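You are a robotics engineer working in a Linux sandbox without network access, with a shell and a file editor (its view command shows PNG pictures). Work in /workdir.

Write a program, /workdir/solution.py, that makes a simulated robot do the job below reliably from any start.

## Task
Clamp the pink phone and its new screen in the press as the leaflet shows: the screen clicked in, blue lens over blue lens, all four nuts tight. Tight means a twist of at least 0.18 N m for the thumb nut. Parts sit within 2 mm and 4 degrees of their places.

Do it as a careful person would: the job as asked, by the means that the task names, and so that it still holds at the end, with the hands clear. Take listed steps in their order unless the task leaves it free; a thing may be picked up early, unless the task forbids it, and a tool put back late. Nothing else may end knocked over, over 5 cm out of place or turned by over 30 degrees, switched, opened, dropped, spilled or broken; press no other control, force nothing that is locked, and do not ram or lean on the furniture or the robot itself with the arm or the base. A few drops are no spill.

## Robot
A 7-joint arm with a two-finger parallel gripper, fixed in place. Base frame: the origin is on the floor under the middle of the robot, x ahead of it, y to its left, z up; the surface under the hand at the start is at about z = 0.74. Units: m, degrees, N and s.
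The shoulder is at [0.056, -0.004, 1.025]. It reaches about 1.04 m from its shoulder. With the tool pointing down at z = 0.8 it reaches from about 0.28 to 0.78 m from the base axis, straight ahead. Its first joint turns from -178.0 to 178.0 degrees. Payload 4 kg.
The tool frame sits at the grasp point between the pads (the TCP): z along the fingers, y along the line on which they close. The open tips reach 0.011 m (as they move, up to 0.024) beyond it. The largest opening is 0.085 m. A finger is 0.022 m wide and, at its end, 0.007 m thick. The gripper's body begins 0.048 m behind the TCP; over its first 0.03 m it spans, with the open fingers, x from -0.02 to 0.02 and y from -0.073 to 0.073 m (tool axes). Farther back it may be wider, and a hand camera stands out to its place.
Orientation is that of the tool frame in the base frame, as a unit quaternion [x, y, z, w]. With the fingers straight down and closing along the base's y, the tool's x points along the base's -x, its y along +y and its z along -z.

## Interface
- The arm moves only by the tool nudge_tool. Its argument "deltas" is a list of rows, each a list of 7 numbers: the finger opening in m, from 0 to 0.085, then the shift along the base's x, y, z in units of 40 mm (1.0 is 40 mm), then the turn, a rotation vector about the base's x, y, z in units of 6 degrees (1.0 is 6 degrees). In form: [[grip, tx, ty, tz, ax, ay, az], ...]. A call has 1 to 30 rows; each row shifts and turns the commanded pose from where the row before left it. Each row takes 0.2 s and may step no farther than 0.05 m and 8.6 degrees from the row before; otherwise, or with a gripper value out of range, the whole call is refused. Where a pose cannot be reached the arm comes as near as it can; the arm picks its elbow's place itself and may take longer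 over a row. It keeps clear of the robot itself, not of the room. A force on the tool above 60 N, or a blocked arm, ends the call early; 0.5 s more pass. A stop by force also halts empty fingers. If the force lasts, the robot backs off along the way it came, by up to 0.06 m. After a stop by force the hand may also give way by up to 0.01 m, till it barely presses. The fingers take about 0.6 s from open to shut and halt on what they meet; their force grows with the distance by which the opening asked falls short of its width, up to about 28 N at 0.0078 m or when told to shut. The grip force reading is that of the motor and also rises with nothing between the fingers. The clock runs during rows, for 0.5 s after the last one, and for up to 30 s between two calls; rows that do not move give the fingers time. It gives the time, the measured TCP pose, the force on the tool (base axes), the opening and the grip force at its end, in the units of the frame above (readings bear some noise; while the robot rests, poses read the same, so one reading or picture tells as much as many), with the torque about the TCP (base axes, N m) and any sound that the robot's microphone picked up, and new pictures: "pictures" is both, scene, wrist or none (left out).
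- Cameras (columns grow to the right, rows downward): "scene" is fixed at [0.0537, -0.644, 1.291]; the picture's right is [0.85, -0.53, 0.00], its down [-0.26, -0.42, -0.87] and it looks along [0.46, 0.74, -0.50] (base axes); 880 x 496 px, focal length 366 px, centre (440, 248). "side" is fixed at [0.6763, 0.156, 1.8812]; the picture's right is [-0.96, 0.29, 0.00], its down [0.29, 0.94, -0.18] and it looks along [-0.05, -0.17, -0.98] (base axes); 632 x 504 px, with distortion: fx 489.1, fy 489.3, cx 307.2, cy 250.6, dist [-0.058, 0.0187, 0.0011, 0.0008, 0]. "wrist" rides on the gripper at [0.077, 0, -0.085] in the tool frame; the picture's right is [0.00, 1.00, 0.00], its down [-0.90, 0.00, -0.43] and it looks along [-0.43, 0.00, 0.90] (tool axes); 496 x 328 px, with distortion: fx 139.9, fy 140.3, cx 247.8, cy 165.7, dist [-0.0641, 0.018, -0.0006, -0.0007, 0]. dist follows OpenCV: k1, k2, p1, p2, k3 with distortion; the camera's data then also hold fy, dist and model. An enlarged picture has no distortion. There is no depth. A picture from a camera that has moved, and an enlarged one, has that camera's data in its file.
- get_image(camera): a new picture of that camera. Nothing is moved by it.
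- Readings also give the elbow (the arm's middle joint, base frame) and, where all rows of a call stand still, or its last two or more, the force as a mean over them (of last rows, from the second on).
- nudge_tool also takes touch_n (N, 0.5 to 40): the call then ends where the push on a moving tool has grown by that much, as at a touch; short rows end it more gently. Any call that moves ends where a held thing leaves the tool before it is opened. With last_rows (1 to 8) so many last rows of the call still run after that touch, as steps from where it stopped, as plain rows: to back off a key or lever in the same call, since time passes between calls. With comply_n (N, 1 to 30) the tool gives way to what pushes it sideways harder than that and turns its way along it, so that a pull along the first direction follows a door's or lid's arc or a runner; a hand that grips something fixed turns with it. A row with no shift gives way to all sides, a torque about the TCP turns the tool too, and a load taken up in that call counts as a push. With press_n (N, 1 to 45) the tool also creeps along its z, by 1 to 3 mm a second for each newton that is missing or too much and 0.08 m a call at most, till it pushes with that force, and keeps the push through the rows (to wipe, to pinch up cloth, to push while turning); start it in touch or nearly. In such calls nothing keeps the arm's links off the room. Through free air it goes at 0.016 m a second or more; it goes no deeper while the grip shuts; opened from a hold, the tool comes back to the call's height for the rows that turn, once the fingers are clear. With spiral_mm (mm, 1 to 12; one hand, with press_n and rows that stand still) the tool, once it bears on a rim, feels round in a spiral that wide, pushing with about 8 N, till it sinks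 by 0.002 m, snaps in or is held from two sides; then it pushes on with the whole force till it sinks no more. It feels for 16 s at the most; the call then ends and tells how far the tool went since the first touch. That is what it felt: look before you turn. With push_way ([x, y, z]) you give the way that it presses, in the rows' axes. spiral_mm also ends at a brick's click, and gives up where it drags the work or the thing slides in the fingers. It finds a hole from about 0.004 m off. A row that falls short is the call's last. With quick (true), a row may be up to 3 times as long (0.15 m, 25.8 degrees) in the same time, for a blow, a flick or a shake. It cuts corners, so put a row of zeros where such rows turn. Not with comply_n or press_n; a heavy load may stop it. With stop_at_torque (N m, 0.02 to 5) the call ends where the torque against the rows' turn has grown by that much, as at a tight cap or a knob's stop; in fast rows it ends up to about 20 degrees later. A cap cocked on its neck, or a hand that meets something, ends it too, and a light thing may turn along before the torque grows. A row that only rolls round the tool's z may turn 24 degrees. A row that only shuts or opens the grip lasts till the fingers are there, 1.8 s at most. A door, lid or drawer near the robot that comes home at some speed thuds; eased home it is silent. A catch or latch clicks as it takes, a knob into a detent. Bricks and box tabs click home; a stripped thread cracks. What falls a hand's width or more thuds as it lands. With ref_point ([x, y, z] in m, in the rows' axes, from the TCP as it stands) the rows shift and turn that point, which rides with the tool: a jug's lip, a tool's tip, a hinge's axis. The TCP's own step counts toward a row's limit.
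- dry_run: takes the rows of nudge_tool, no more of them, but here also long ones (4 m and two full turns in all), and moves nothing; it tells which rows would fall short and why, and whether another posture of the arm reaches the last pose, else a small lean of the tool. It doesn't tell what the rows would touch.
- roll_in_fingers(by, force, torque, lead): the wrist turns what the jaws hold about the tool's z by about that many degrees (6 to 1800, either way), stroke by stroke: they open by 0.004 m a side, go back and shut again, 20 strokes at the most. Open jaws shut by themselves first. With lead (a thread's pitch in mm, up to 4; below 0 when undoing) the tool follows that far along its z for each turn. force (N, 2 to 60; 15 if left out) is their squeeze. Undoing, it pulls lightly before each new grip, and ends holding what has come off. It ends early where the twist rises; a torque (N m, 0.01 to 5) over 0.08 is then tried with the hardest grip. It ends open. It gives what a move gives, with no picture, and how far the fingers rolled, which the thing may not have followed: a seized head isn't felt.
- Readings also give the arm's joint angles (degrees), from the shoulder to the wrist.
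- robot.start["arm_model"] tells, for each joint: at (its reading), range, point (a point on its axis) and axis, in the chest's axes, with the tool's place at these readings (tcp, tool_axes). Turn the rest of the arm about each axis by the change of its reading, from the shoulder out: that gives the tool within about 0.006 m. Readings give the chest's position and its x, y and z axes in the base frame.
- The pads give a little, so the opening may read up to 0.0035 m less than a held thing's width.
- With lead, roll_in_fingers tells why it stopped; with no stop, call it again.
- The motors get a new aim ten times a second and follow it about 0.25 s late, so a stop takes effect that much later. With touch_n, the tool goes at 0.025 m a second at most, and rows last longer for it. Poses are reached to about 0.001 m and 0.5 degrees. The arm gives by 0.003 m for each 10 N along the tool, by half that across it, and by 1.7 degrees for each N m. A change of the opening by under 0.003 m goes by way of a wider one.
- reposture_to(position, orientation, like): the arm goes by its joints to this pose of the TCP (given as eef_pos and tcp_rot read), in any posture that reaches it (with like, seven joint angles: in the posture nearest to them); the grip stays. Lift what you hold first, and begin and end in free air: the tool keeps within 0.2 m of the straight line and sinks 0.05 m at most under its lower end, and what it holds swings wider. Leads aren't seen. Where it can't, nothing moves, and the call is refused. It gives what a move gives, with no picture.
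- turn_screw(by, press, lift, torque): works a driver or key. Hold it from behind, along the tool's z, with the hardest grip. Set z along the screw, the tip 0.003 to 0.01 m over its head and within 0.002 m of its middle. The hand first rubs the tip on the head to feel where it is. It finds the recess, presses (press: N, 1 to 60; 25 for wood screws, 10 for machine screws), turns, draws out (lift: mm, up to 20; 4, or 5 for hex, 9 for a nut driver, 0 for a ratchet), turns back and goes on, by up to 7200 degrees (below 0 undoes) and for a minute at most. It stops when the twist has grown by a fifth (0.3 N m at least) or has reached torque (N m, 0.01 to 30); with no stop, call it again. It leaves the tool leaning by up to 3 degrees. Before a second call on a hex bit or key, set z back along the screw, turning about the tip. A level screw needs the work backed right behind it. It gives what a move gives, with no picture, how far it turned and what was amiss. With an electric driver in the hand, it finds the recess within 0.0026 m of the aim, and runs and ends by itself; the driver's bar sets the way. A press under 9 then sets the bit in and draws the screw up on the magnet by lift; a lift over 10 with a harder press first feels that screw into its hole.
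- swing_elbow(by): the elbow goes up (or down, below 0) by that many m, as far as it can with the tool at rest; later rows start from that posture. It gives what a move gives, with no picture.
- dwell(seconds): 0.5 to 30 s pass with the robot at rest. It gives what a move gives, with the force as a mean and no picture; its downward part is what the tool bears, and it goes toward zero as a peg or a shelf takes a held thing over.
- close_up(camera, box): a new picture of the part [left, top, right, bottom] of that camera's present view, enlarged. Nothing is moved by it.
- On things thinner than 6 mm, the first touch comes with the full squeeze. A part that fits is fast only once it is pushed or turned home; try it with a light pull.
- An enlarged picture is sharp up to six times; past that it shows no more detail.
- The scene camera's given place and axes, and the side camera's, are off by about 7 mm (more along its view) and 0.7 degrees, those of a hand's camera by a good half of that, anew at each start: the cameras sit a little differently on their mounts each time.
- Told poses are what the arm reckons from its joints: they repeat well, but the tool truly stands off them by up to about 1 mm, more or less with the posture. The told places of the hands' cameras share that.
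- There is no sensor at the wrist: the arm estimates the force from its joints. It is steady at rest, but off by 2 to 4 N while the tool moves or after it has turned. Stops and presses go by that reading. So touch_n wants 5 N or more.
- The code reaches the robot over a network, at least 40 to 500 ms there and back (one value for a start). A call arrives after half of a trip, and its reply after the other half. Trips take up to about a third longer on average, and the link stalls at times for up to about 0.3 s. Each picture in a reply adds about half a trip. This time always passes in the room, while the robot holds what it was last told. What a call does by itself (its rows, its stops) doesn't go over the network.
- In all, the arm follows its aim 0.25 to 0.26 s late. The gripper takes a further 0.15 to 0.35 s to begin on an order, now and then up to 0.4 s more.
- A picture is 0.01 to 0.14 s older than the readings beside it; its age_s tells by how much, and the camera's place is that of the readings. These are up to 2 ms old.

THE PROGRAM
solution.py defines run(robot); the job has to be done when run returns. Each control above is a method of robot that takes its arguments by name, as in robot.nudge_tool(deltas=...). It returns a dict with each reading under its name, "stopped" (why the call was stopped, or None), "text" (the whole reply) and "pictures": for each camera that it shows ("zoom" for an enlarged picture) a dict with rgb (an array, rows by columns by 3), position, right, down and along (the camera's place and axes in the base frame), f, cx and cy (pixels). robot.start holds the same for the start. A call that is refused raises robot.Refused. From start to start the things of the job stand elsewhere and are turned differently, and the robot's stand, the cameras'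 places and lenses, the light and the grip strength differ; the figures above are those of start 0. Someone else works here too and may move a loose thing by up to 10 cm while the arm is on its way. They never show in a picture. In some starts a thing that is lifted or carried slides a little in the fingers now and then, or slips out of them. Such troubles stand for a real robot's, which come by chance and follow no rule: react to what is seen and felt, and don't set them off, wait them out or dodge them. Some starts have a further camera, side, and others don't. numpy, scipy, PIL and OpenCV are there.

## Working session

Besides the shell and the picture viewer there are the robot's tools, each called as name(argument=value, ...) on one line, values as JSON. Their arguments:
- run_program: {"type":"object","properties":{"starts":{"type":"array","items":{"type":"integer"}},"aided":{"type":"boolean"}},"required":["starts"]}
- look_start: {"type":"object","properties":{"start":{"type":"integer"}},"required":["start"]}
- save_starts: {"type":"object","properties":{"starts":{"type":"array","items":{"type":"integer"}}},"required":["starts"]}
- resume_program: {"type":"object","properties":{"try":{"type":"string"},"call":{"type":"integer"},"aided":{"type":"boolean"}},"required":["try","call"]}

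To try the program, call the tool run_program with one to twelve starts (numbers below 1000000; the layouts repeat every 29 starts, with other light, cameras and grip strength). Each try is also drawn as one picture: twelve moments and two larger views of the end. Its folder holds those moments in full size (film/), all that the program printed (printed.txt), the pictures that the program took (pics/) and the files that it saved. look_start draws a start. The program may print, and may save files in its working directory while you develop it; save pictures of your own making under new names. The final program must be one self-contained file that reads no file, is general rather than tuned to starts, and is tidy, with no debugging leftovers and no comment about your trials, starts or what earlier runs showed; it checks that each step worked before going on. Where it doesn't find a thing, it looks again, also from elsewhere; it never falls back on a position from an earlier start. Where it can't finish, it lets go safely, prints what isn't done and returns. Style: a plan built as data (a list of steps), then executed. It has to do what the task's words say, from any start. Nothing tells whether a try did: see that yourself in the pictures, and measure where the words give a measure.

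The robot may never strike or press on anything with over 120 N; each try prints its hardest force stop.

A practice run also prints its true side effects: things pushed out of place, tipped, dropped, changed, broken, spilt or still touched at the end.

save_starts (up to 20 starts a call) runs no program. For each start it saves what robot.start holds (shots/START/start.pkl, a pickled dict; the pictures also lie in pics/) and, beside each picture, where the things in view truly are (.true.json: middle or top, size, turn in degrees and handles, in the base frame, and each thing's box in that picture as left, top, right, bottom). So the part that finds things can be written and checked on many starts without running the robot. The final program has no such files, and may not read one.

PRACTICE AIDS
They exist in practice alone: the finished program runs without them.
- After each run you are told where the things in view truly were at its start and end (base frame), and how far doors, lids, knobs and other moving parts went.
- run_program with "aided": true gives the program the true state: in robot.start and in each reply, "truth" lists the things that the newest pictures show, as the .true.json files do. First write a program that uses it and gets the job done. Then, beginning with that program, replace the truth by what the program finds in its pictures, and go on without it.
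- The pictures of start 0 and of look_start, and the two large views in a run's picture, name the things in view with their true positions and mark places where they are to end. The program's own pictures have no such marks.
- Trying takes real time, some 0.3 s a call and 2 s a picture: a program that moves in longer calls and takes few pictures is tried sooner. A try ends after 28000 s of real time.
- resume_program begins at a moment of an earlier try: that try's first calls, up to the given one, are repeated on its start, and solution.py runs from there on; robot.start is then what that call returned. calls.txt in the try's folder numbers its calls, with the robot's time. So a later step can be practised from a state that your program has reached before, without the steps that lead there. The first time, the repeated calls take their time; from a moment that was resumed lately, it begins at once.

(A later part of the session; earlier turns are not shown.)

View /workdir/pics/m_scene.png

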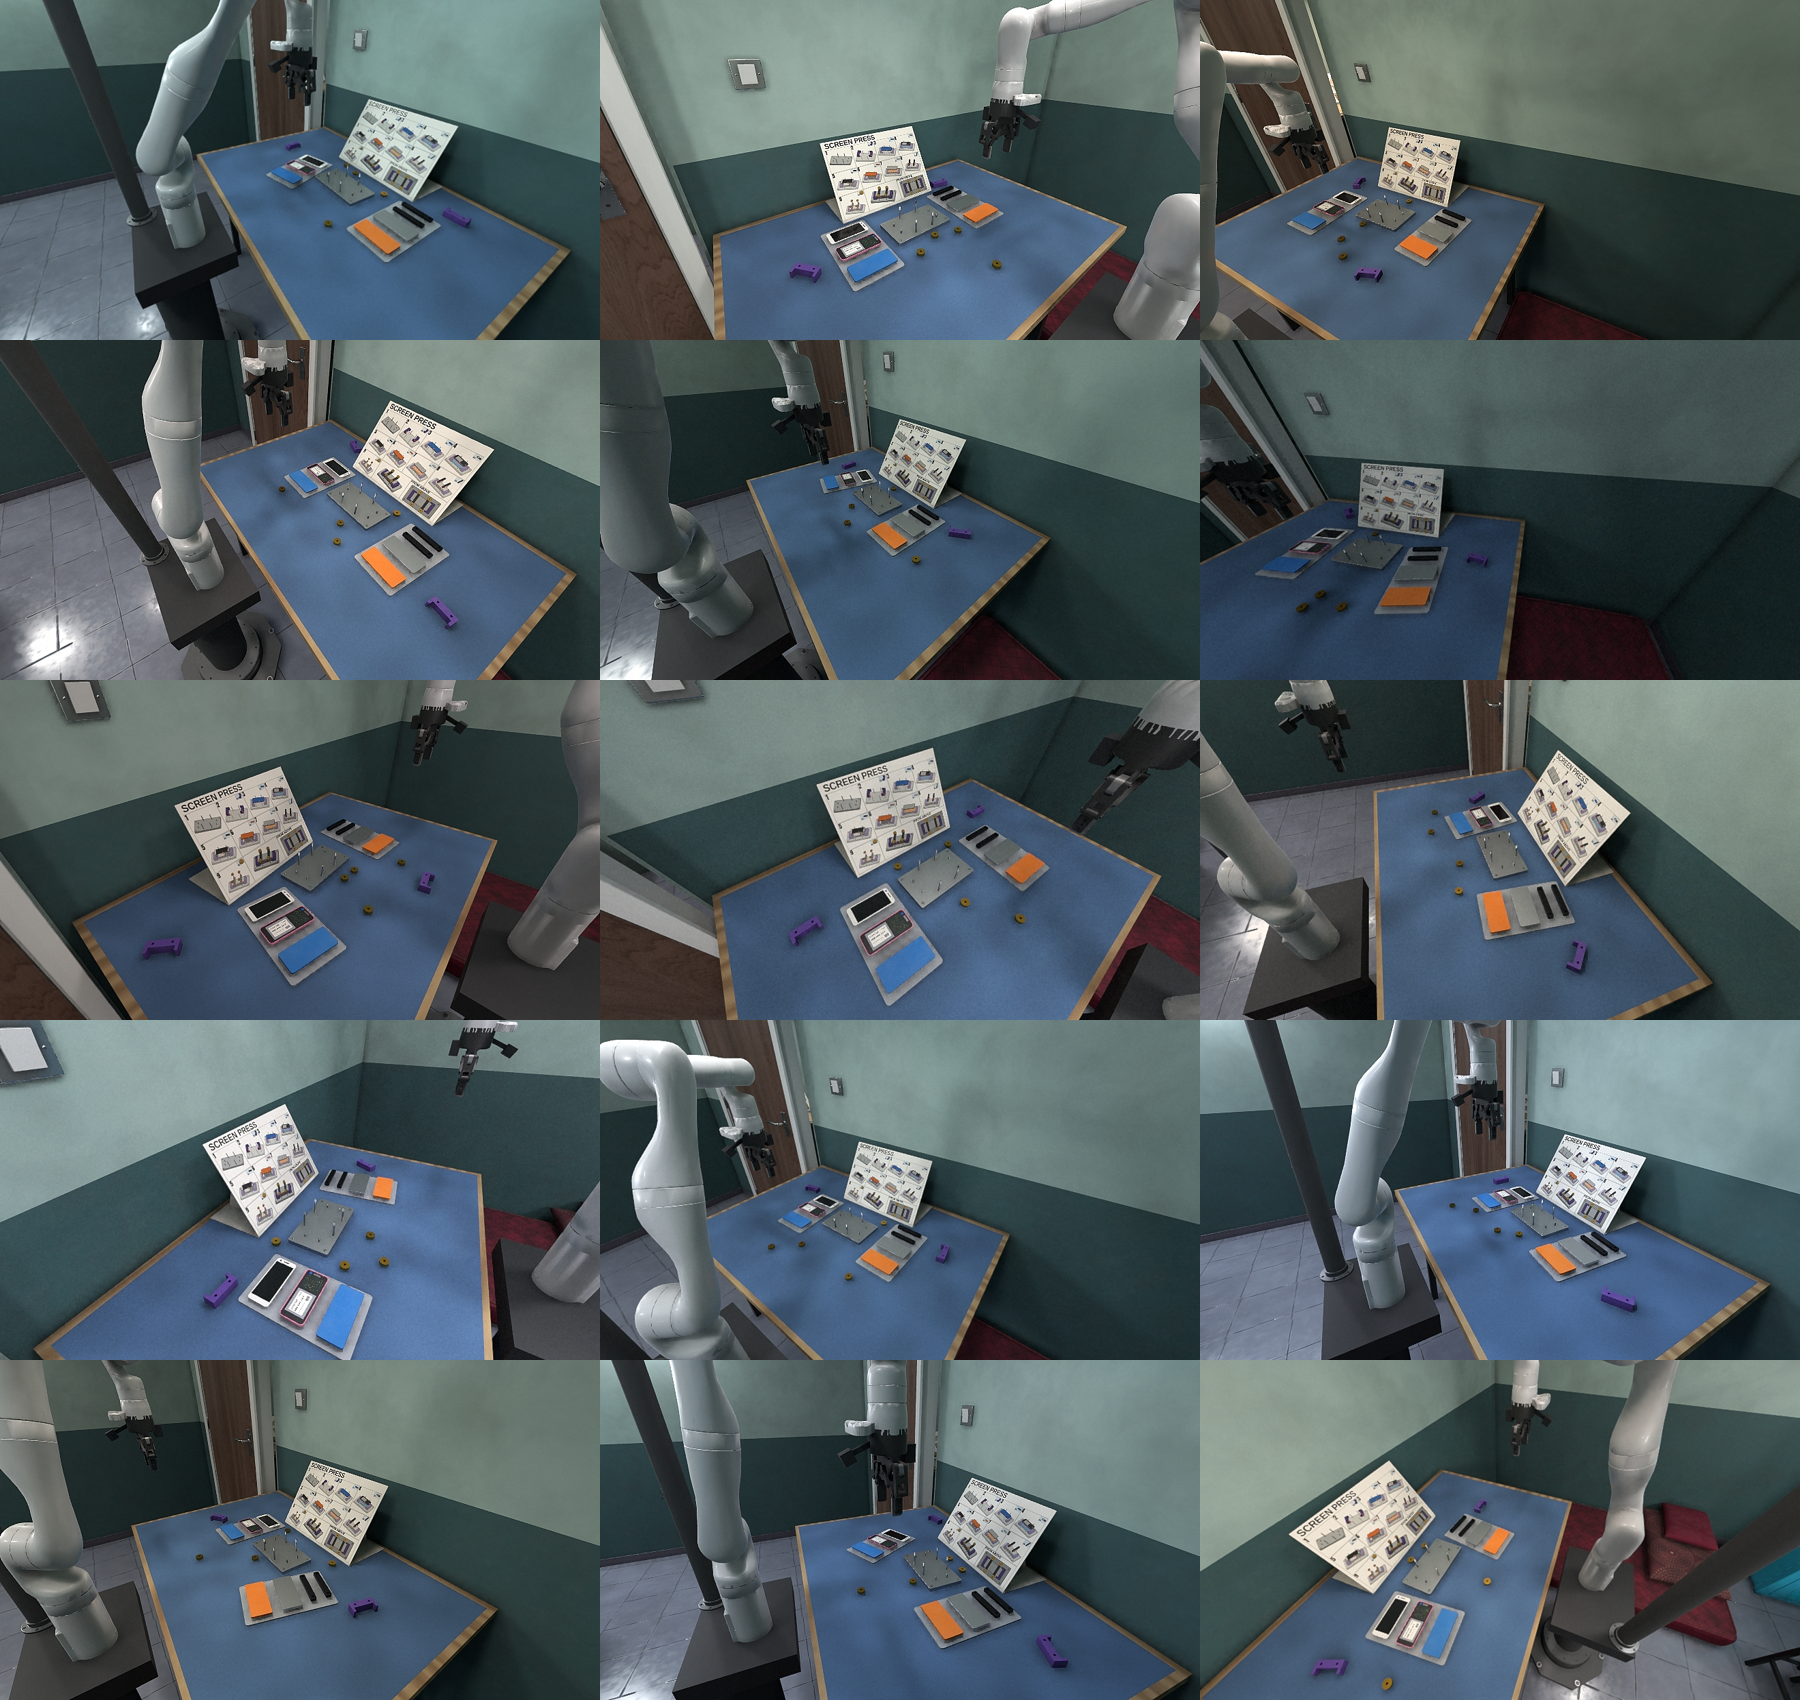

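View /workdir/pics/m_side.png

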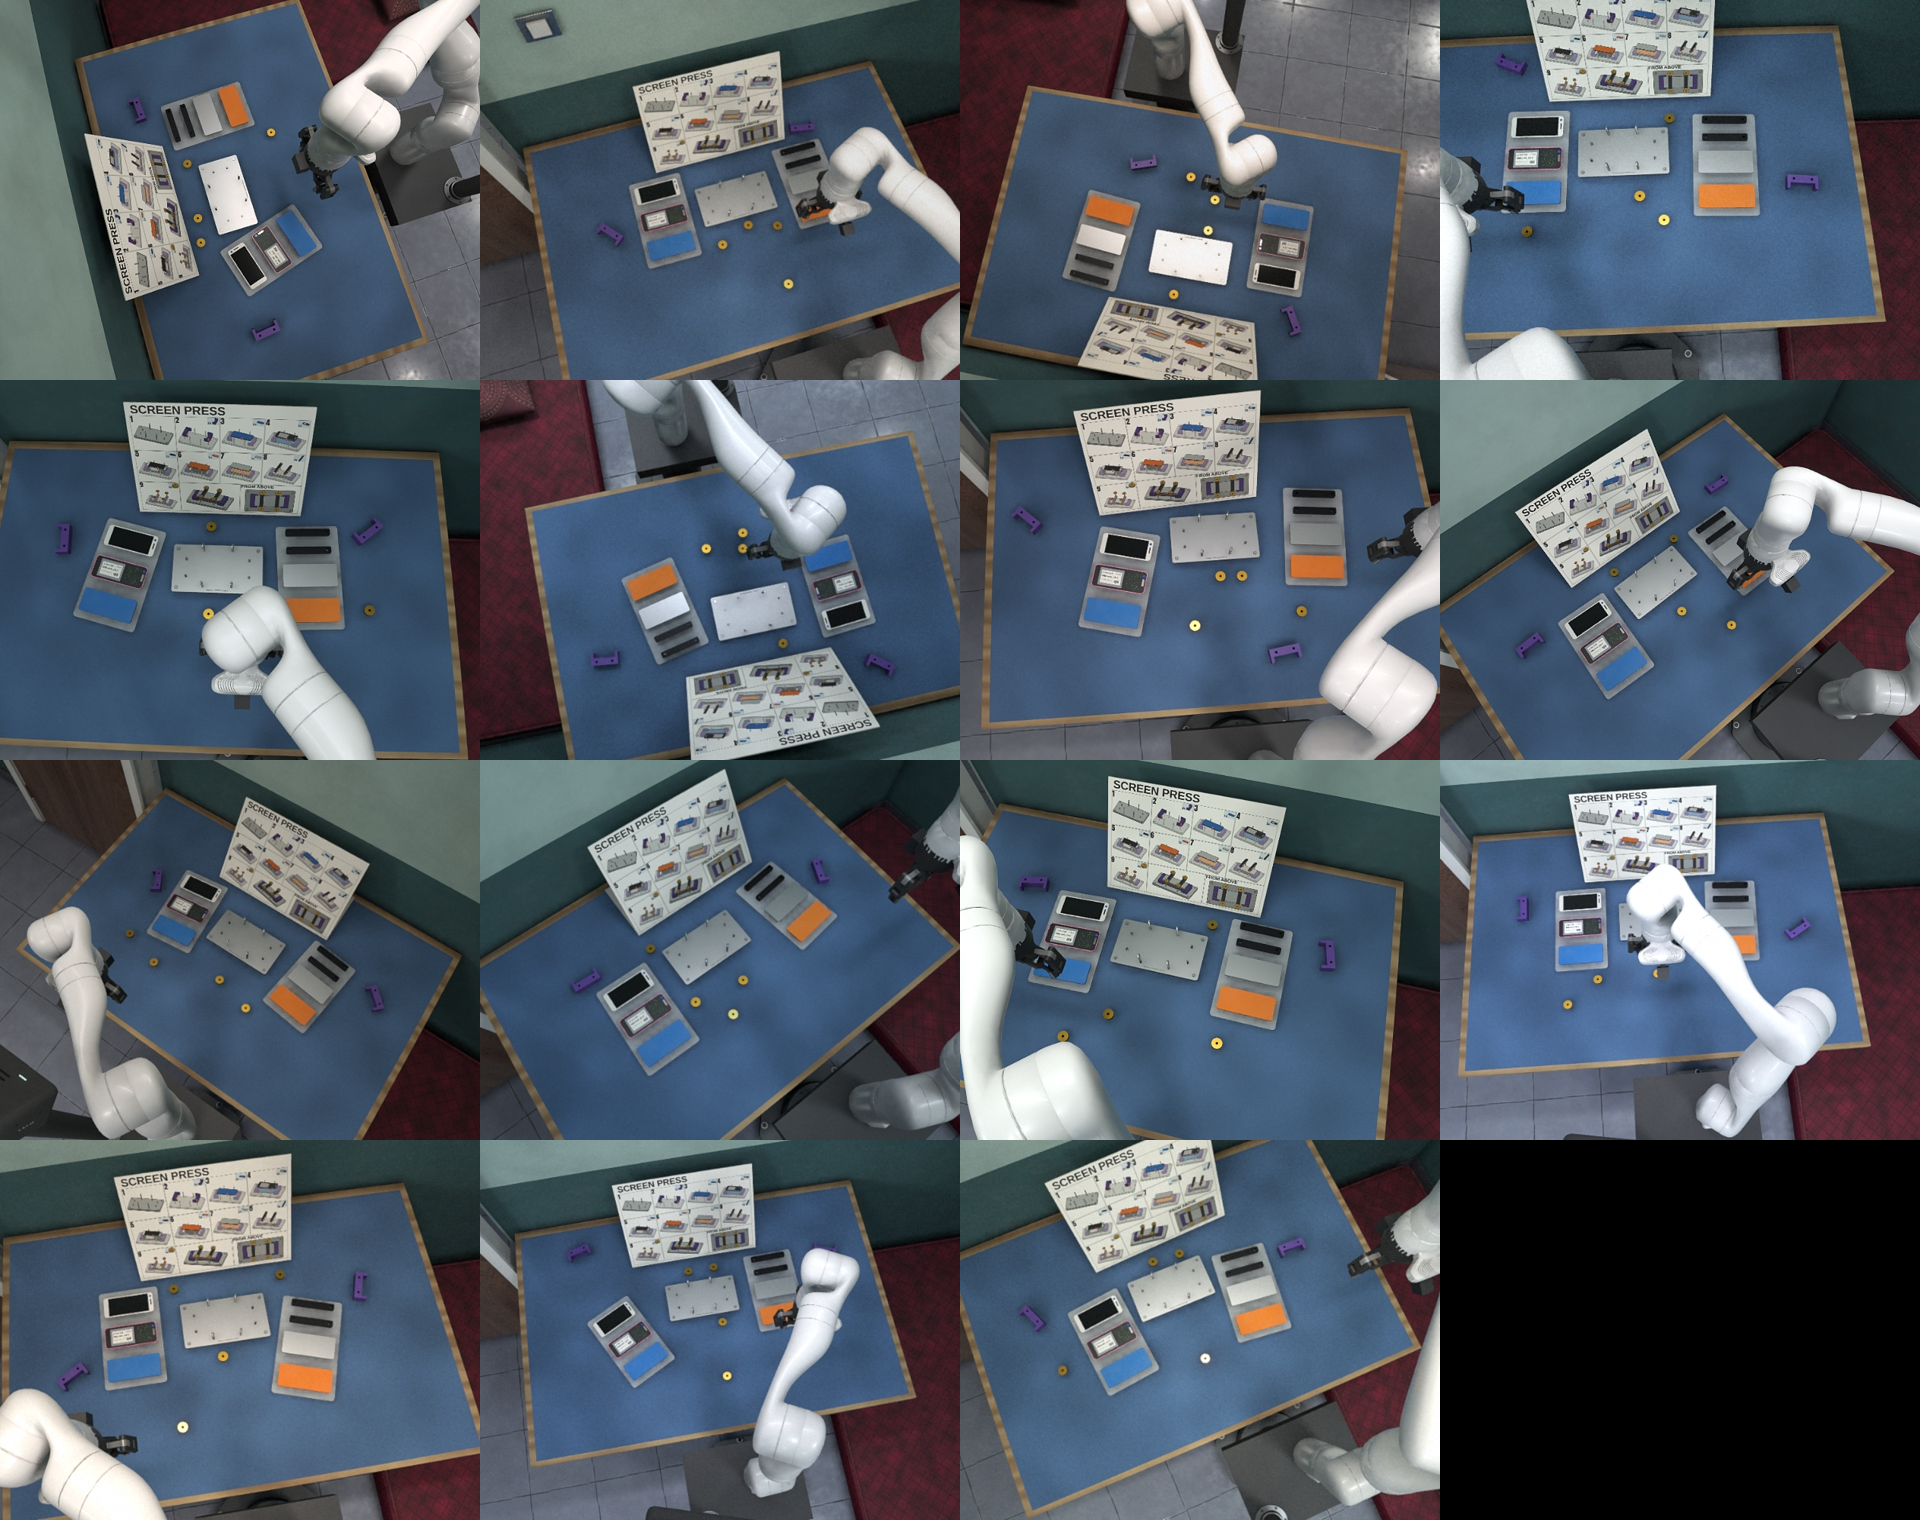

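View /workdir/pics/m_wrist.png

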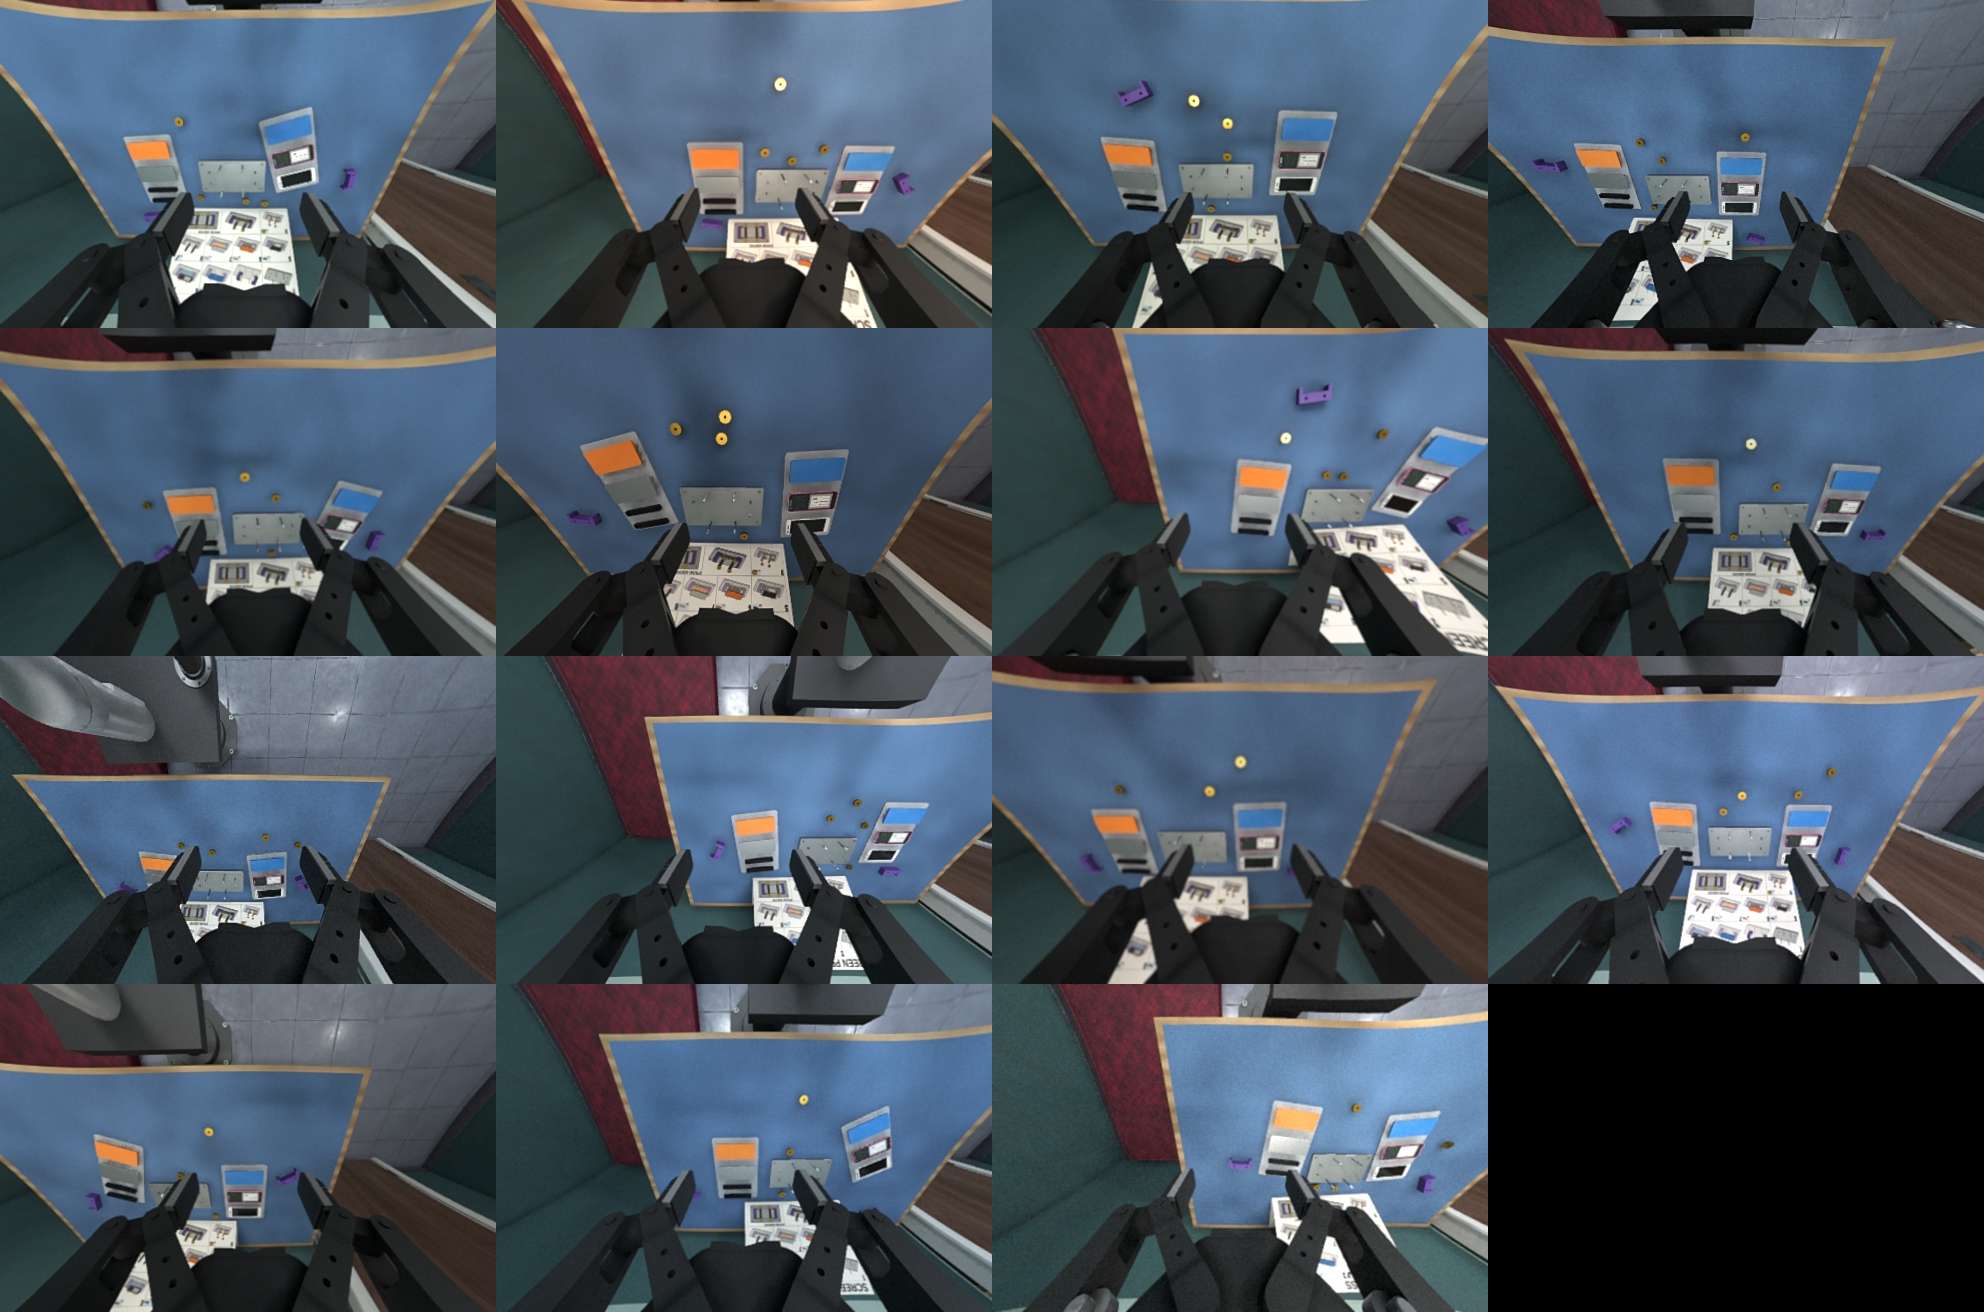

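```bash
cd /workdir; python3 -c "
import pickle,json,numpy as np
for i in range(15):
    s=pickle.load(open(f'shots/{i}/start.pkl','rb'))
    print(i,s['eef_pos'],s['tcp_rot'],s['joint angles'],s['chest position'],{k:(np.round(v['position'],2).tolist(),v['f']) for k,v in s['pictures'].items()})
    T={}
    for cam in ['scene','side','wrist']:
        for t in json.load(open(f'shots/{i}/pics/000_{cam}.true.json'))['things']:
            T[(t['name'],tuple(t['centre']))]=t
    print('   ',' | '.join(f\"{t['name'].split()[-1]} {t['centre'][0]:.2f},{t['centre'][1]:.2f},{t['yaw']:.0f}\" for t in sorted(T.values(),key=lambda t:t['name'])))
    print('   ',sorted({(t['name'].split()[-1],tuple(t['size']),tuple(t['foot_top_z'])) for t in T.values()}) if i<4 else [t['foot_top_z'] for t in T.values() if t['name']=='end stop'])
"
```

```text
0 [0.4629, 0.0256, 1.0995] [0.0, 1.0, 0.0, 0.0] [-44.0, 33.3, -84.5, 80.9, 33.2, 94.6, 143.6] [-0.0, -0.0, 1.0248] {'scene': ([0.05, -0.64, 1.29], 366.5), 'wrist': ([0.39, 0.03, 1.18], 139.9), 'side': ([0.68, 0.16, 1.88], 489.1)}
    bar 0.69,-0.29,-88 | bar 0.74,-0.29,-88 | stop 0.84,-0.38,-176 | stop 0.65,0.39,97 | board 0.56,0.17,-74 | body 0.56,0.17,-74 | pad 0.54,-0.30,-88 | plate 0.63,-0.30,-88 | bed 0.48,0.15,-74 | nut 0.75,0.01,57 | nut 0.45,-0.18,-130 | nut 0.76,0.09,87 | nut 0.73,-0.16,-105 | screen 0.65,0.20,-74
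    [('bar', (0.114, 0.018, 0.01), (0.751, 0.761)), ('bed', (0.136, 0.059, 0.006), (0.751, 0.757)), ('board', (0.16, 0.27, 0.011), (0.74, 0.751)), ('body', (0.136, 0.059, 0.008), (0.751, 0.759)), ('nut', (0.026, 0.026, 0.014), (0.74, 0.754)), ('pad', (0.136, 0.059, 0.007), (0.751, 0.758)), ('plate', (0.136, 0.059, 0.008), (0.751, 0.759)), ('screen', (0.133, 0.056, 0.003), (0.751, 0.754)), ('stop', (0.034, 0.076, 0.024), (0.74, 0.764))]
1 [0.459, 0.0215, 1.0391] [0.001, 1.0, -0.001, -0.001] [-40.5, 24.8, -63.8, 91.0, 22.6, 78.5, 154.2] [-0.0001, 0.0, 1.0248] {'scene': ([0.06, 0.65, 1.29], 365.5), 'wrist': ([0.38, 0.02, 1.12], 139.9), 'side': ([0.18, 0.38, 2.14], 645.4)}
    bar 0.70,-0.07,-90 | bar 0.74,-0.07,-90 | stop 0.81,-0.10,171 | stop 0.63,0.56,-48 | body 0.64,0.39,-90 | board 0.63,-0.07,-90 | pad 0.54,-0.07,-90 | plate 0.63,-0.07,-90 | bed 0.55,0.39,-90 | nut 0.55,0.16,134 | nut 0.35,0.10,108 | nut 0.52,0.08,38 | nut 0.51,0.25,32 | screen 0.73,0.39,-90
    [('bar', (0.114, 0.018, 0.01), (0.751, 0.761)), ('bed', (0.136, 0.059, 0.006), (0.751, 0.757)), ('board', (0.16, 0.27, 0.011), (0.74, 0.751)), ('body', (0.136, 0.059, 0.008), (0.751, 0.759)), ('nut', (0.026, 0.026, 0.014), (0.74, 0.754)), ('pad', (0.136, 0.059, 0.007), (0.751, 0.758)), ('plate', (0.136, 0.059, 0.008), (0.751, 0.759)), ('screen', (0.133, 0.056, 0.003), (0.751, 0.754)), ('stop', (0.034, 0.076, 0.024), (0.74, 0.764))]
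2 [0.4871, 0.2409, 1.0376] [0.0, 1.0, 0.0, 0.0] [14.3, 27.8, -25.0, 74.3, 11.5, 80.5, 141.3] [-0.0, -0.0001, 1.0247] {'scene': ([0.06, -0.65, 1.45], 380.5), 'wrist': ([0.41, 0.24, 1.12], 139.9), 'side': ([0.71, 0.18, 2.18], 645.4)}
    bar 0.70,-0.10,-95 | bar 0.75,-0.10,-95 | stop 0.39,-0.02,19 | stop 0.77,0.48,119 | board 0.56,0.42,-90 | body 0.56,0.42,-90 | pad 0.55,-0.09,-95 | plate 0.64,-0.10,-95 | bed 0.47,0.42,-90 | nut 0.56,0.21,125 | nut 0.41,0.13,162 | nut 0.75,0.14,-50 | nut 0.46,0.21,96 | screen 0.65,0.42,-90
    [('bar', (0.114, 0.018, 0.01), (0.751, 0.761)), ('bed', (0.136, 0.059, 0.006), (0.751, 0.757)), ('board', (0.16, 0.27, 0.011), (0.74, 0.751)), ('body', (0.136, 0.059, 0.008), (0.751, 0.759)), ('nut', (0.026, 0.026, 0.014), (0.74, 0.754)), ('pad', (0.136, 0.059, 0.007), (0.751, 0.758)), ('plate', (0.136, 0.059, 0.008), (0.751, 0.759)), ('screen', (0.133, 0.056, 0.003), (0.751, 0.754)), ('stop', (0.034, 0.076, 0.024), (0.74, 0.764))]
3 [0.4259, 0.1742, 1.0749] [-0.001, 1.0, 0.0, 0.001] [1.2, 15.7, -32.2, 85.4, 8.4, 81.3, 146.4] [-0.0, -0.0002, 1.0248] {'scene': ([0.05, -0.5, 1.45], 381.4), 'wrist': ([0.35, 0.17, 1.15], 139.9), 'side': ([0.23, -0.13, 1.85], 616.7)}
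    bar 0.67,-0.28,-92 | bar 0.72,-0.29,-92 | stop 0.54,-0.47,-5 | stop 0.90,0.27,155 | board 0.63,0.19,-91 | body 0.63,0.19,-91 | pad 0.51,-0.28,-92 | plate 0.60,-0.28,-92 | bed 0.54,0.19,-91 | nut 0.46,-0.12,-109 | nut 0.73,-0.15,108 | nut 0.45,0.20,-177 | nut 0.52,-0.07,131 | screen 0.72,0.19,-91
    [('bar', (0.114, 0.018, 0.01), (0.751, 0.761)), ('bed', (0.136, 0.059, 0.006), (0.751, 0.757)), ('board', (0.16, 0.27, 0.011), (0.74, 0.751)), ('body', (0.136, 0.059, 0.008), (0.751, 0.759)), ('nut', (0.026, 0.026, 0.014), (0.74, 0.754)), ('pad', (0.136, 0.059, 0.007), (0.751, 0.758)), ('plate', (0.136, 0.059, 0.008), (0.751, 0.759)), ('screen', (0.133, 0.056, 0.003), (0.751, 0.754)), ('stop', (0.034, 0.076, 0.024), (0.74, 0.764))]
4 [0.4144, 0.159, 1.0282] [0.0, 1.0, 0.0, 0.0] [-11.9, 18.1, -47.6, 94.7, 13.9, 73.4, 141.6] [0.0, -0.0001, 1.0248] {'scene': ([0.22, -0.49, 1.29], 312.6), 'wrist': ([0.34, 0.16, 1.11], 139.9), 'side': ([0.35, 0.18, 1.85], 593.9)}
    bar 0.69,-0.01,-87 | bar 0.74,-0.01,-87 | stop 0.75,-0.16,-140 | stop 0.71,0.62,-86 | body 0.62,0.47,-104 | board 0.63,-0.01,-87 | pad 0.54,-0.01,-87 | plate 0.63,-0.01,-87 | bed 0.54,0.49,-104 | nut 0.75,0.24,-94 | nut 0.52,0.24,-77 | nut 0.46,0.15,-91 | nut 0.55,-0.16,136 | screen 0.71,0.45,-104
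    [[0.74, 0.764], [0.74, 0.764]]
5 [0.5102, 0.1777, 1.0152] [0.0, 1.0, 0.0, 0.0] [-2.5, 30.7, -40.2, 78.5, 19.7, 77.8, 142.2] [-0.0, -0.0001, 1.0249] {'scene': ([0.23, -0.5, 1.29], 265.9), 'wrist': ([0.43, 0.18, 1.1], 139.9), 'side': ([0.6, 0.0, 1.91], 530.1)}
    bar 0.65,-0.11,-78 | bar 0.70,-0.10,-78 | stop 0.68,-0.32,-7 | stop 0.86,0.44,143 | board 0.62,0.37,-86 | body 0.62,0.37,-86 | board 0.58,-0.13,-78 | pad 0.50,-0.15,-78 | plate 0.58,-0.13,-78 | leaflet 0.88,0.10,-90 | bed 0.53,0.36,-86 | nut 0.43,0.03,-86 | nut 0.46,0.13,80 | nut 0.41,0.14,3 | nut 0.75,0.18,-15 | screen 0.70,0.38,-86
    [[0.74, 0.764], [0.74, 0.764]]
6 [0.4801, -0.2553, 1.0604] [-0.001, 1.0, 0.0, 0.001] [-11.0, 26.9, 34.4, 72.3, -14.9, 85.0, -136.2] [0.0, 0.0001, 1.0252] {'scene': ([0.22, 0.64, 1.29], 389.7), 'wrist': ([0.4, -0.26, 1.14], 139.9), 'side': ([0.27, 0.16, 1.94], 629.8)}
    bar 0.69,-0.20,-96 | bar 0.74,-0.20,-96 | stop 0.33,-0.08,8 | stop 0.72,0.56,-43 | body 0.55,0.32,-104 | board 0.63,-0.19,-96 | pad 0.54,-0.19,-96 | plate 0.63,-0.19,-96 | bed 0.46,0.34,-104 | nut 0.53,0.01,-13 | nut 0.54,0.06,139 | nut 0.41,0.14,-103 | nut 0.43,-0.13,-156 | screen 0.63,0.30,-104
    [[0.74, 0.764], [0.74, 0.764]]
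7 [0.4318, 0.046, 1.0613] [0.001, 1.0, 0.001, 0.002] [-45.7, 24.8, -76.6, 92.1, 24.4, 82.2, 146.9] [0.0001, 0.0001, 1.0247] {'scene': ([0.4, 0.5, 1.29], 293.1), 'wrist': ([0.36, 0.05, 1.15], 139.9), 'side': ([0.3, 0.38, 1.9], 531.0)}
    bar 0.64,-0.09,-91 | bar 0.69,-0.09,-91 | stop 0.78,-0.20,178 | stop 0.71,0.57,2 | body 0.58,0.40,-93 | board 0.57,-0.09,-91 | pad 0.48,-0.09,-91 | plate 0.57,-0.09,-91 | bed 0.50,0.41,-93 | nut 0.40,0.09,-74 | nut 0.52,0.17,-49 | nut 0.74,0.25,-103 | nut 0.72,0.04,-142 | screen 0.67,0.40,-93
    [[0.74, 0.764], [0.74, 0.764]]
8 [0.224, 0.3026, 1.1041] [-0.001, 1.0, 0.001, 0.0] [61.0, 4.2, -0.3, 91.4, 0.0, 84.4, 118.7] [0.0002, -0.0001, 1.0246] {'scene': ([0.4, -0.49, 1.45], 393.3), 'wrist': ([0.15, 0.3, 1.19], 139.9), 'side': ([0.11, -0.13, 2.17], 639.6)}
    bar 0.70,-0.08,-97 | bar 0.74,-0.09,-97 | stop 0.70,-0.26,-44 | stop 0.66,0.54,-58 | body 0.63,0.39,-83 | pad 0.54,-0.06,-97 | plate 0.63,-0.07,-97 | bed 0.54,0.38,-83 | nut 0.45,0.49,30 | nut 0.48,0.16,-34 | nut 0.42,0.37,167 | nut 0.46,0.05,106 | screen 0.72,0.40,-83
    [[0.74, 0.764], [0.74, 0.764]]
9 [0.3801, -0.2585, 1.1079] [-0.001, 1.0, 0.0, 0.0] [-25.0, 13.4, 18.7, 80.2, -4.2, 87.1, -136.5] [0.0002, -0.0, 1.0249] {'scene': ([0.4, 0.64, 1.29], 383.2), 'wrist': ([0.3, -0.26, 1.19], 139.9), 'side': ([0.28, 0.32, 1.82], 539.2)}
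    bar 0.68,-0.19,-82 | bar 0.73,-0.19,-82 | stop 0.64,-0.36,65 | stop 0.75,0.40,177 | body 0.57,0.32,-91 | board 0.61,-0.20,-82 | pad 0.53,-0.21,-82 | plate 0.61,-0.20,-82 | bed 0.48,0.32,-91 | nut 0.44,0.13,77 | nut 0.53,0.19,31 | nut 0.50,0.05,53 | nut 0.73,0.20,-131 | screen 0.66,0.32,-91
    [[0.74, 0.764], [0.74, 0.764]]
10 [0.43, 0.3325, 1.0601] [0.0, 1.0, 0.0, 0.0] [40.6, 26.1, -2.0, 70.0, 0.9, 83.9, 137.5] [0.0, 0.0001, 1.0248] {'scene': ([0.06, -0.5, 1.45], 361.8), 'wrist': ([0.35, 0.33, 1.14], 139.9), 'side': ([0.2, -0.03, 1.85], 619.4)}
    bar 0.70,-0.07,-91 | bar 0.75,-0.07,-91 | stop 0.72,-0.24,-80 | stop 0.75,0.55,11 | board 0.62,0.40,-88 | body 0.62,0.40,-88 | pad 0.55,-0.07,-91 | plate 0.64,-0.07,-91 | bed 0.53,0.39,-88 | nut 0.45,0.24,-118 | nut 0.37,0.33,10 | nut 0.44,-0.02,46 | nut 0.74,0.06,-75 | screen 0.71,0.40,-88
    [[0.74, 0.764], [0.74, 0.764]]
11 [0.4165, 0.1066, 1.113] [-0.001, 1.0, 0.0, 0.001] [-36.1, 22.1, -76.8, 84.1, 21.6, 90.5, 140.6] [0.0, 0.0, 1.0248] {'scene': ([0.05, -0.64, 1.29], 406.4), 'wrist': ([0.34, 0.11, 1.2], 139.9), 'side': ([0.07, 0.1, 2.17], 645.4)}
    bar 0.69,-0.12,-94 | bar 0.74,-0.12,-94 | stop 0.57,-0.32,-150 | stop 0.71,0.54,-88 | body 0.63,0.35,-90 | pad 0.54,-0.11,-94 | plate 0.62,-0.12,-94 | bed 0.54,0.35,-90 | nut 0.46,0.12,-145 | nut 0.52,0.06,49 | nut 0.39,0.40,-160 | nut 0.46,0.31,84 | screen 0.72,0.35,-90
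    [[0.74, 0.764], [0.74, 0.764]]
12 [0.3191, 0.3308, 1.0737] [0.0, 1.0, 0.0, 0.0] [52.1, 15.1, 0.5, 83.7, -0.1, 81.2, 128.4] [0.0, 0.0001, 1.0249] {'scene': ([0.22, -0.64, 1.29], 381.3), 'wrist': ([0.24, 0.33, 1.16], 139.9), 'side': ([0.24, 0.1, 1.88], 595.6)}
    bar 0.60,-0.15,-107 | bar 0.65,-0.17,-107 | stop 0.68,-0.31,73 | stop 0.55,0.48,31 | body 0.64,0.32,-90 | pad 0.45,-0.11,-107 | plate 0.54,-0.13,-107 | bed 0.55,0.32,-90 | nut 0.38,0.21,-92 | nut 0.54,0.09,-113 | nut 0.75,-0.10,104 | nut 0.75,0.19,105 | screen 0.72,0.32,-90
    [[0.74, 0.764], [0.74, 0.764]]
13 [0.4023, -0.1457, 1.106] [-0.001, 1.0, 0.0, 0.001] [2.9, 8.1, 31.2, 87.6, -4.3, 85.4, -151.5] [0.0, 0.0, 1.0247] {'scene': ([0.22, -0.64, 1.29], 392.0), 'wrist': ([0.33, -0.15, 1.19], 139.9), 'side': ([0.08, 0.12, 2.24], 645.4)}
    bar 0.70,-0.17,-89 | bar 0.74,-0.17,-89 | stop 0.74,-0.37,160 | stop 0.87,0.45,15 | body 0.54,0.32,-62 | board 0.63,-0.17,-89 | pad 0.54,-0.17,-89 | plate 0.63,-0.17,-89 | bed 0.46,0.28,-62 | nut 0.37,0.04,121 | nut 0.74,0.10,170 | nut 0.55,0.02,-167 | nut 0.74,0.01,-79 | screen 0.62,0.36,-62
    [[0.74, 0.764], [0.74, 0.764]]
14 [0.4348, -0.2058, 1.0932] [0.0, 1.0, 0.0, 0.0] [-0.3, 17.6, 40.6, 80.3, -11.4, 86.2, -139.6] [0.0002, 0.0, 1.0249] {'scene': ([0.22, 0.5, 1.45], 309.2), 'wrist': ([0.36, -0.21, 1.17], 139.9), 'side': ([0.34, 0.23, 1.83], 505.0)}
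    bar 0.61,-0.05,-96 | bar 0.66,-0.05,-96 | stop 0.62,-0.20,-2 | stop 0.71,0.57,-67 | body 0.56,0.38,-84 | board 0.54,-0.04,-96 | pad 0.46,-0.03,-96 | plate 0.54,-0.04,-96 | bed 0.47,0.37,-84 | nut 0.54,0.54,156 | nut 0.41,0.16,134 | nut 0.73,0.19,11 | nut 0.73,0.11,108 | screen 0.65,0.39,-84
    [[0.74, 0.764], [0.74, 0.764]]
```

```bash
mkdir -p /workdir/dev && cd /workdir && cat > dev/lib0.py <<'E'
import numpy as np, pickle, os
from scipy.spatial.transform import Rotation as Rot
def Rz(d): return Rot.from_euler('z',d,degrees=True).as_matrix()
DOWN=np.diag([-1.,1,-1])
class B:
    def __init__(s,robot):
        s.r=robot; s.last=robot.start; s.g=0.085; s.log=[]
    @property
    def p(s): return np.array(s.last['eef_pos'])
    @property
    def R(s): return Rot.from_quat(s.last['tcp_rot']).as_matrix()
    def call(s,name,**k):
        s.last=getattr(s.r,name)(**k); return s.last
    def show(s,tag=''):
        l=s.last
        print(tag,'t',l['time_s'],l['eef_pos'],np.round(Rot.from_matrix(s.R@DOWN).as_rotvec(degrees=True),1),'F',l['contact_force'],'T',l['torque'],'w',l['grip_width'],l['gripper_force'],l['joint angles'],l['stopped'],{k:v for k,v in l.items() if k not in ('time_s','eef_pos','tcp_rot','contact_force','torque','grip_width','gripper_force','joint angles','stopped','text','pictures','truth','elbow','chest position','chest axes','arm_model')})
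    def move(s,p,R=None,g=None,step=0.04,rs=8,still=0,**k):
        if g is not None: s.g=g
        R=s.R if R is None else R
        d=np.array(p)-s.p; w=Rot.from_matrix(R@s.R.T).as_rotvec(degrees=True)
        n=int(max(1,np.ceil(np.linalg.norm(d)/step),np.ceil(np.linalg.norm(w)/rs)))
        rows=[[s.g,*(d/n/0.04),*(w/n/6)]]*n+[[s.g,0,0,0,0,0,0]]*still
        for i in range(0,len(rows),30):
            s.call('nudge_tool',deltas=[[float(x) for x in r] for r in rows[i:i+30]],**k)
        return s.last
    def zoom(s,P,rad,tag='',cam='wrist'):
        c=s.cam(cam)
        v=np.array(P)-c['position']; z=v@c['along']; x=v@c['right']/z; y=v@c['down']/z
        d=c.get('dist',[0,0]); r2=x*x+y*y; kk=1+d[0]*r2+d[1]*r2*r2
        u=c['cx']+c['f']*x*kk; vv=c['cy']+c['f']*y*kk
        H,W=c['rgb'].shape[:2]; h=rad/z*c['f']; w=h*W/H
        box=[max(0,u-w),max(0,vv-h),min(W,u+w),min(H,vv+h)]
        r=s.r.close_up(camera=cam,box=[int(round(b)) for b in box])
        z=r['pictures']['zoom']; s.log.append(dict(tag=tag,pic=z,p=s.p,R=s.R,q=s.last['joint angles'],w=s.last['grip_width'],truth=r.get('truth')))
        return z
    def cam(s,cam):
        c=dict(s.r.start['pictures'][cam])
        if cam=='wrist':
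            R0=Rot.from_quat(s.r.start['tcp_rot']).as_matrix(); p0=np.array(s.r.start['eef_pos']); M=s.R@R0.T
            c['position']=s.p+M@(c['position']-p0)
            for k in ('right','down','along'): c[k]=M@c[k]
        return c
    def save(s,name='log.pkl'): pickle.dump(s.log,open(name,'wb'))
E
cat > solution.py <<'E'
import sys,os
sys.path.insert(0,'/workdir/dev')
from lib0 import *
def run(robot):
    print(os.getcwd(), os.listdir('.'))
    b=B(robot)
    C=np.array([0.625,-0.045,0.752])
    def view(P,yaw,h,off=0.077):
        R=Rz(yaw)@DOWN
        b.move(np.array(P)+[0,0,h-0.085]-R[:,0]*off,R,still=2); b.show(f'view {yaw} {h}')
    view(C,0,0.30); b.zoom(C,0.10,'press')
    r=robot.get_image(camera='wrist'); print(r['text'], r.keys(), {k:v for k,v in r['pictures']['wrist'].items() if k!='rgb'})
    view(C,0,0.20); b.zoom(C,0.085,'press')
    for dy in (-0.06,0,0.06):
        b.zoom(C+[0,dy,0],0.05,'press')
    view(C,45,0.2); b.zoom(C,0.11,'press')
    view(C,90,0.2); b.zoom(C,0.12,'press')
    b.zoom(b.p+[0,0,0.05],0.12,'hand','scene')
    view(C,135,0.2); b.zoom(C,0.11,'press')
    view(C,180,0.2); b.zoom(C,0.085,'press')
    b.zoom(b.p+[0,0,0.05],0.12,'hand','scene')
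    view(C,90,0.2)
    view([0.563,0.17,0.755],16,0.16); b.zoom([0.563,0.17,0.755],0.05,'phone');b.zoom([0.58,0.125,0.755],0.02,'phone')
    b.zoom([0.647,0.195,0.755],0.05,'screen')
    view([0.651,0.385,0.755],16,0.16,0.03); b.zoom([0.651,0.385,0.755],0.04,'stop')
    view([0.451,-0.18,0.755],16,0.2); view([0.451,-0.18,0.755],16,0.14); b.zoom([0.451,-0.18,0.75],0.022,'nut')
    view([0.693,-0.295,0.755],16,0.2); view([0.693,-0.295,0.755],0,0.16); b.zoom([0.693,-0.295,0.755],0.05,'bar')
    b.save()
E
```

```text
(no output)
```

run_program(starts=[0])

```text
start 0: the program ran to its end; ended at 26 s after 31 calls; force stops 0; side effects: none; picture: runs/003_start0/film.png
truly, at the start (base frame, m): end stop middle [0.837, -0.378, 0.752], turned -176.0 degrees; end stop middle [0.651, 0.385, 0.752], turned 97.0 degrees; silicone bed middle [0.478, 0.146, 0.754], turned -74.0 degrees; pink phone body middle [0.563, 0.17, 0.755], turned -74.0 degrees; pressing pad middle [0.539, -0.301, 0.754], turned -88.0 degrees; pressure plate middle [0.627, -0.297, 0.755], turned -88.0 degrees; cross bar middle [0.693, -0.295, 0.756], turned -88.0 degrees; cross bar middle [0.741, -0.293, 0.756], turned -88.0 degrees; white phone screen middle [0.647, 0.195, 0.752], turned -74.0 degrees; thumb nut middle [0.748, 0.015, 0.747], turned 57.0 degrees; thumb nut middle [0.451, -0.18, 0.747], turned -130.0 degrees; thumb nut middle [0.76, 0.088, 0.747], turned 87.0 degrees; thumb nut middle [0.732, -0.159, 0.747], turned -105.0 degrees; phone parts board middle [0.563, 0.17, 0.745], turned -74.0 degrees
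truly, at the end (base frame, m): end stop middle [0.837, -0.378, 0.752], turned -176.0 degrees; end stop middle [0.651, 0.385, 0.752], turned 97.0 degrees; silicone bed middle [0.478, 0.146, 0.754], turned -74.0 degrees; pink phone body middle [0.563, 0.17, 0.755], turned -74.0 degrees; pressing pad middle [0.539, -0.301, 0.754], turned -88.0 degrees; pressure plate middle [0.627, -0.297, 0.755], turned -88.0 degrees; cross bar middle [0.693, -0.295, 0.756], turned -88.0 degrees; cross bar middle [0.741, -0.293, 0.756], turned -88.0 degrees; white phone screen middle [0.647, 0.195, 0.752], turned -74.0 degrees; thumb nut middle [0.748, 0.015, 0.747], turned 57.0 degrees; thumb nut middle [0.451, -0.18, 0.747], turned -130.0 degrees; thumb nut middle [0.76, 0.088, 0.747], turned 87.0 degrees; thumb nut middle [0.732, -0.159, 0.747], turned -105.0 degrees; press parts board middle [0.627, -0.297, 0.745], turned -88.0 degrees; screen press leaflet middle [0.889, -0.03, 0.873], turned -90.0 degrees; phone parts board middle [0.563, 0.17, 0.745], turned -74.0 degrees
'out of reach, approached as far as the arm can': 'row 1 (row 1: joint 7 at its end (1 is at the shoulder); short by 0.007 m and 8.0 degrees)', "joints allow a turn about the tool's z of": [350.0, 0.0]}
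view 90 0.2 t 11.8 [0.6845, -0.013, 0.8653] [ 0.1 -0.1 29.2] F [-1.9, -1.5, -0.2] T [0.27, -0.14, -0.2] w 0.0853 0.0 [-24.3, 82.2, -102.6, 57.4, 90.0, 104.7, 175.2] None {'out of reach, approached as far as the arm can': 'row 1 (row 1: joint 7 at its end (1 is at the shoulder); short by 0.009 m and 7.0 degrees)', "joints allow a turn about the tool's z of": [350.0, 0.0]}
view 16 0.16 t 14.0 [0.6364, 0.1915, 0.8296] [ 0.1 -0.1 16.1] F [-0.7, -2.4, -1.4] T [0.49, -0.16, -0.09] w 0.0853 0.0 [-8.2, 82.7, -96.4, 65.0, 86.0, 98.6, 138.5] None {'mean force': [-0.17, -1.62, -1.32], "joints allow a turn about the tool's z of": [320.0, -30.0]}
view 16 0.16 t 16.9 [0.6766, 0.3823, 0.83] [ 0.   0.1 16.1] F [-0.6, -1.4, -0.3] T [0.37, -0.14, -0.1] w 0.0853 0.1 [32.2, 82.0, -90.4, 1.1, 90.2, 98.1, 162.8] None {'out of reach, approached as far as the arm can': 'row 6 (row 6: joint 4 at its end (1 is at the shoulder); short by 0.011 m and 0.0 degrees)', "joints allow a turn about the tool's z of": [330.0, -10.0]}
view 16 0.2 t 21.7 [0.5253, -0.1594, 0.8711] [ 0.1 -0.2 16.1] F [-1.8, -0.2, -0.7] T [0.21, -0.2, -0.16] w 0.0853 0.0 [-55.6, 78.9, -101.8, 90.7, 78.5, 101.3, 158.8] None {'mean force': [-1.5, -0.83, -0.83], "joints allow a turn about the tool's z of": [360.0, -10.0]}
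view 16 0.14 t 23.1 [0.5246, -0.1589, 0.8097] [ 0.1  0.  15.6] F [0.5, 0.3, 1.2] T [0.1, 0.18, -0.15] w 0.0853 0.0 [-56.1, 84.3, -97.7, 93.9, 83.6, 97.3, 157.1] None {'mean force': [-0.28, -0.63, -0.24], "joints allow a turn about the tool's z of": [360.0, -10.0]}
view 16 0.2 t 24.9 [0.6245, -0.2058, 0.8343] [ 0.2  0.1 15.6] F [-0.9, -1.1, -1.3] T [0.27, -0.06, -0.07] w 0.0853 0.1 [-46.0, 86.5, -104.8, 66.1, 92.6, 105.1, 175.5] None {'out of reach, approached as far as the arm can': 'row 3 (row 3: joint 7 at its end (1 is at the shoulder); short by 0.005 m and 0.0 degrees)', "joints allow a turn about the tool's z of": [350.0, 0.0]}
view 0 0.16 t 25.7 [0.6259, -0.2078, 0.8345] [ 0.   0.1 15.2] F [-0.8, -1.7, -0.6] T [0.37, 0.0, -0.18] w 0.0853 0.2 [-46.2, 85.5, -102.9, 65.7, 91.2, 103.6, 175.3] None {'out of reach, approached as far as the arm can': 'row 1 (row 1: joint 7 at its end (1 is at the shoulder); short by 0.032 m and 3.0 degrees)', "joints allow a turn about the tool's z of": [350.0, 0.0]}
```

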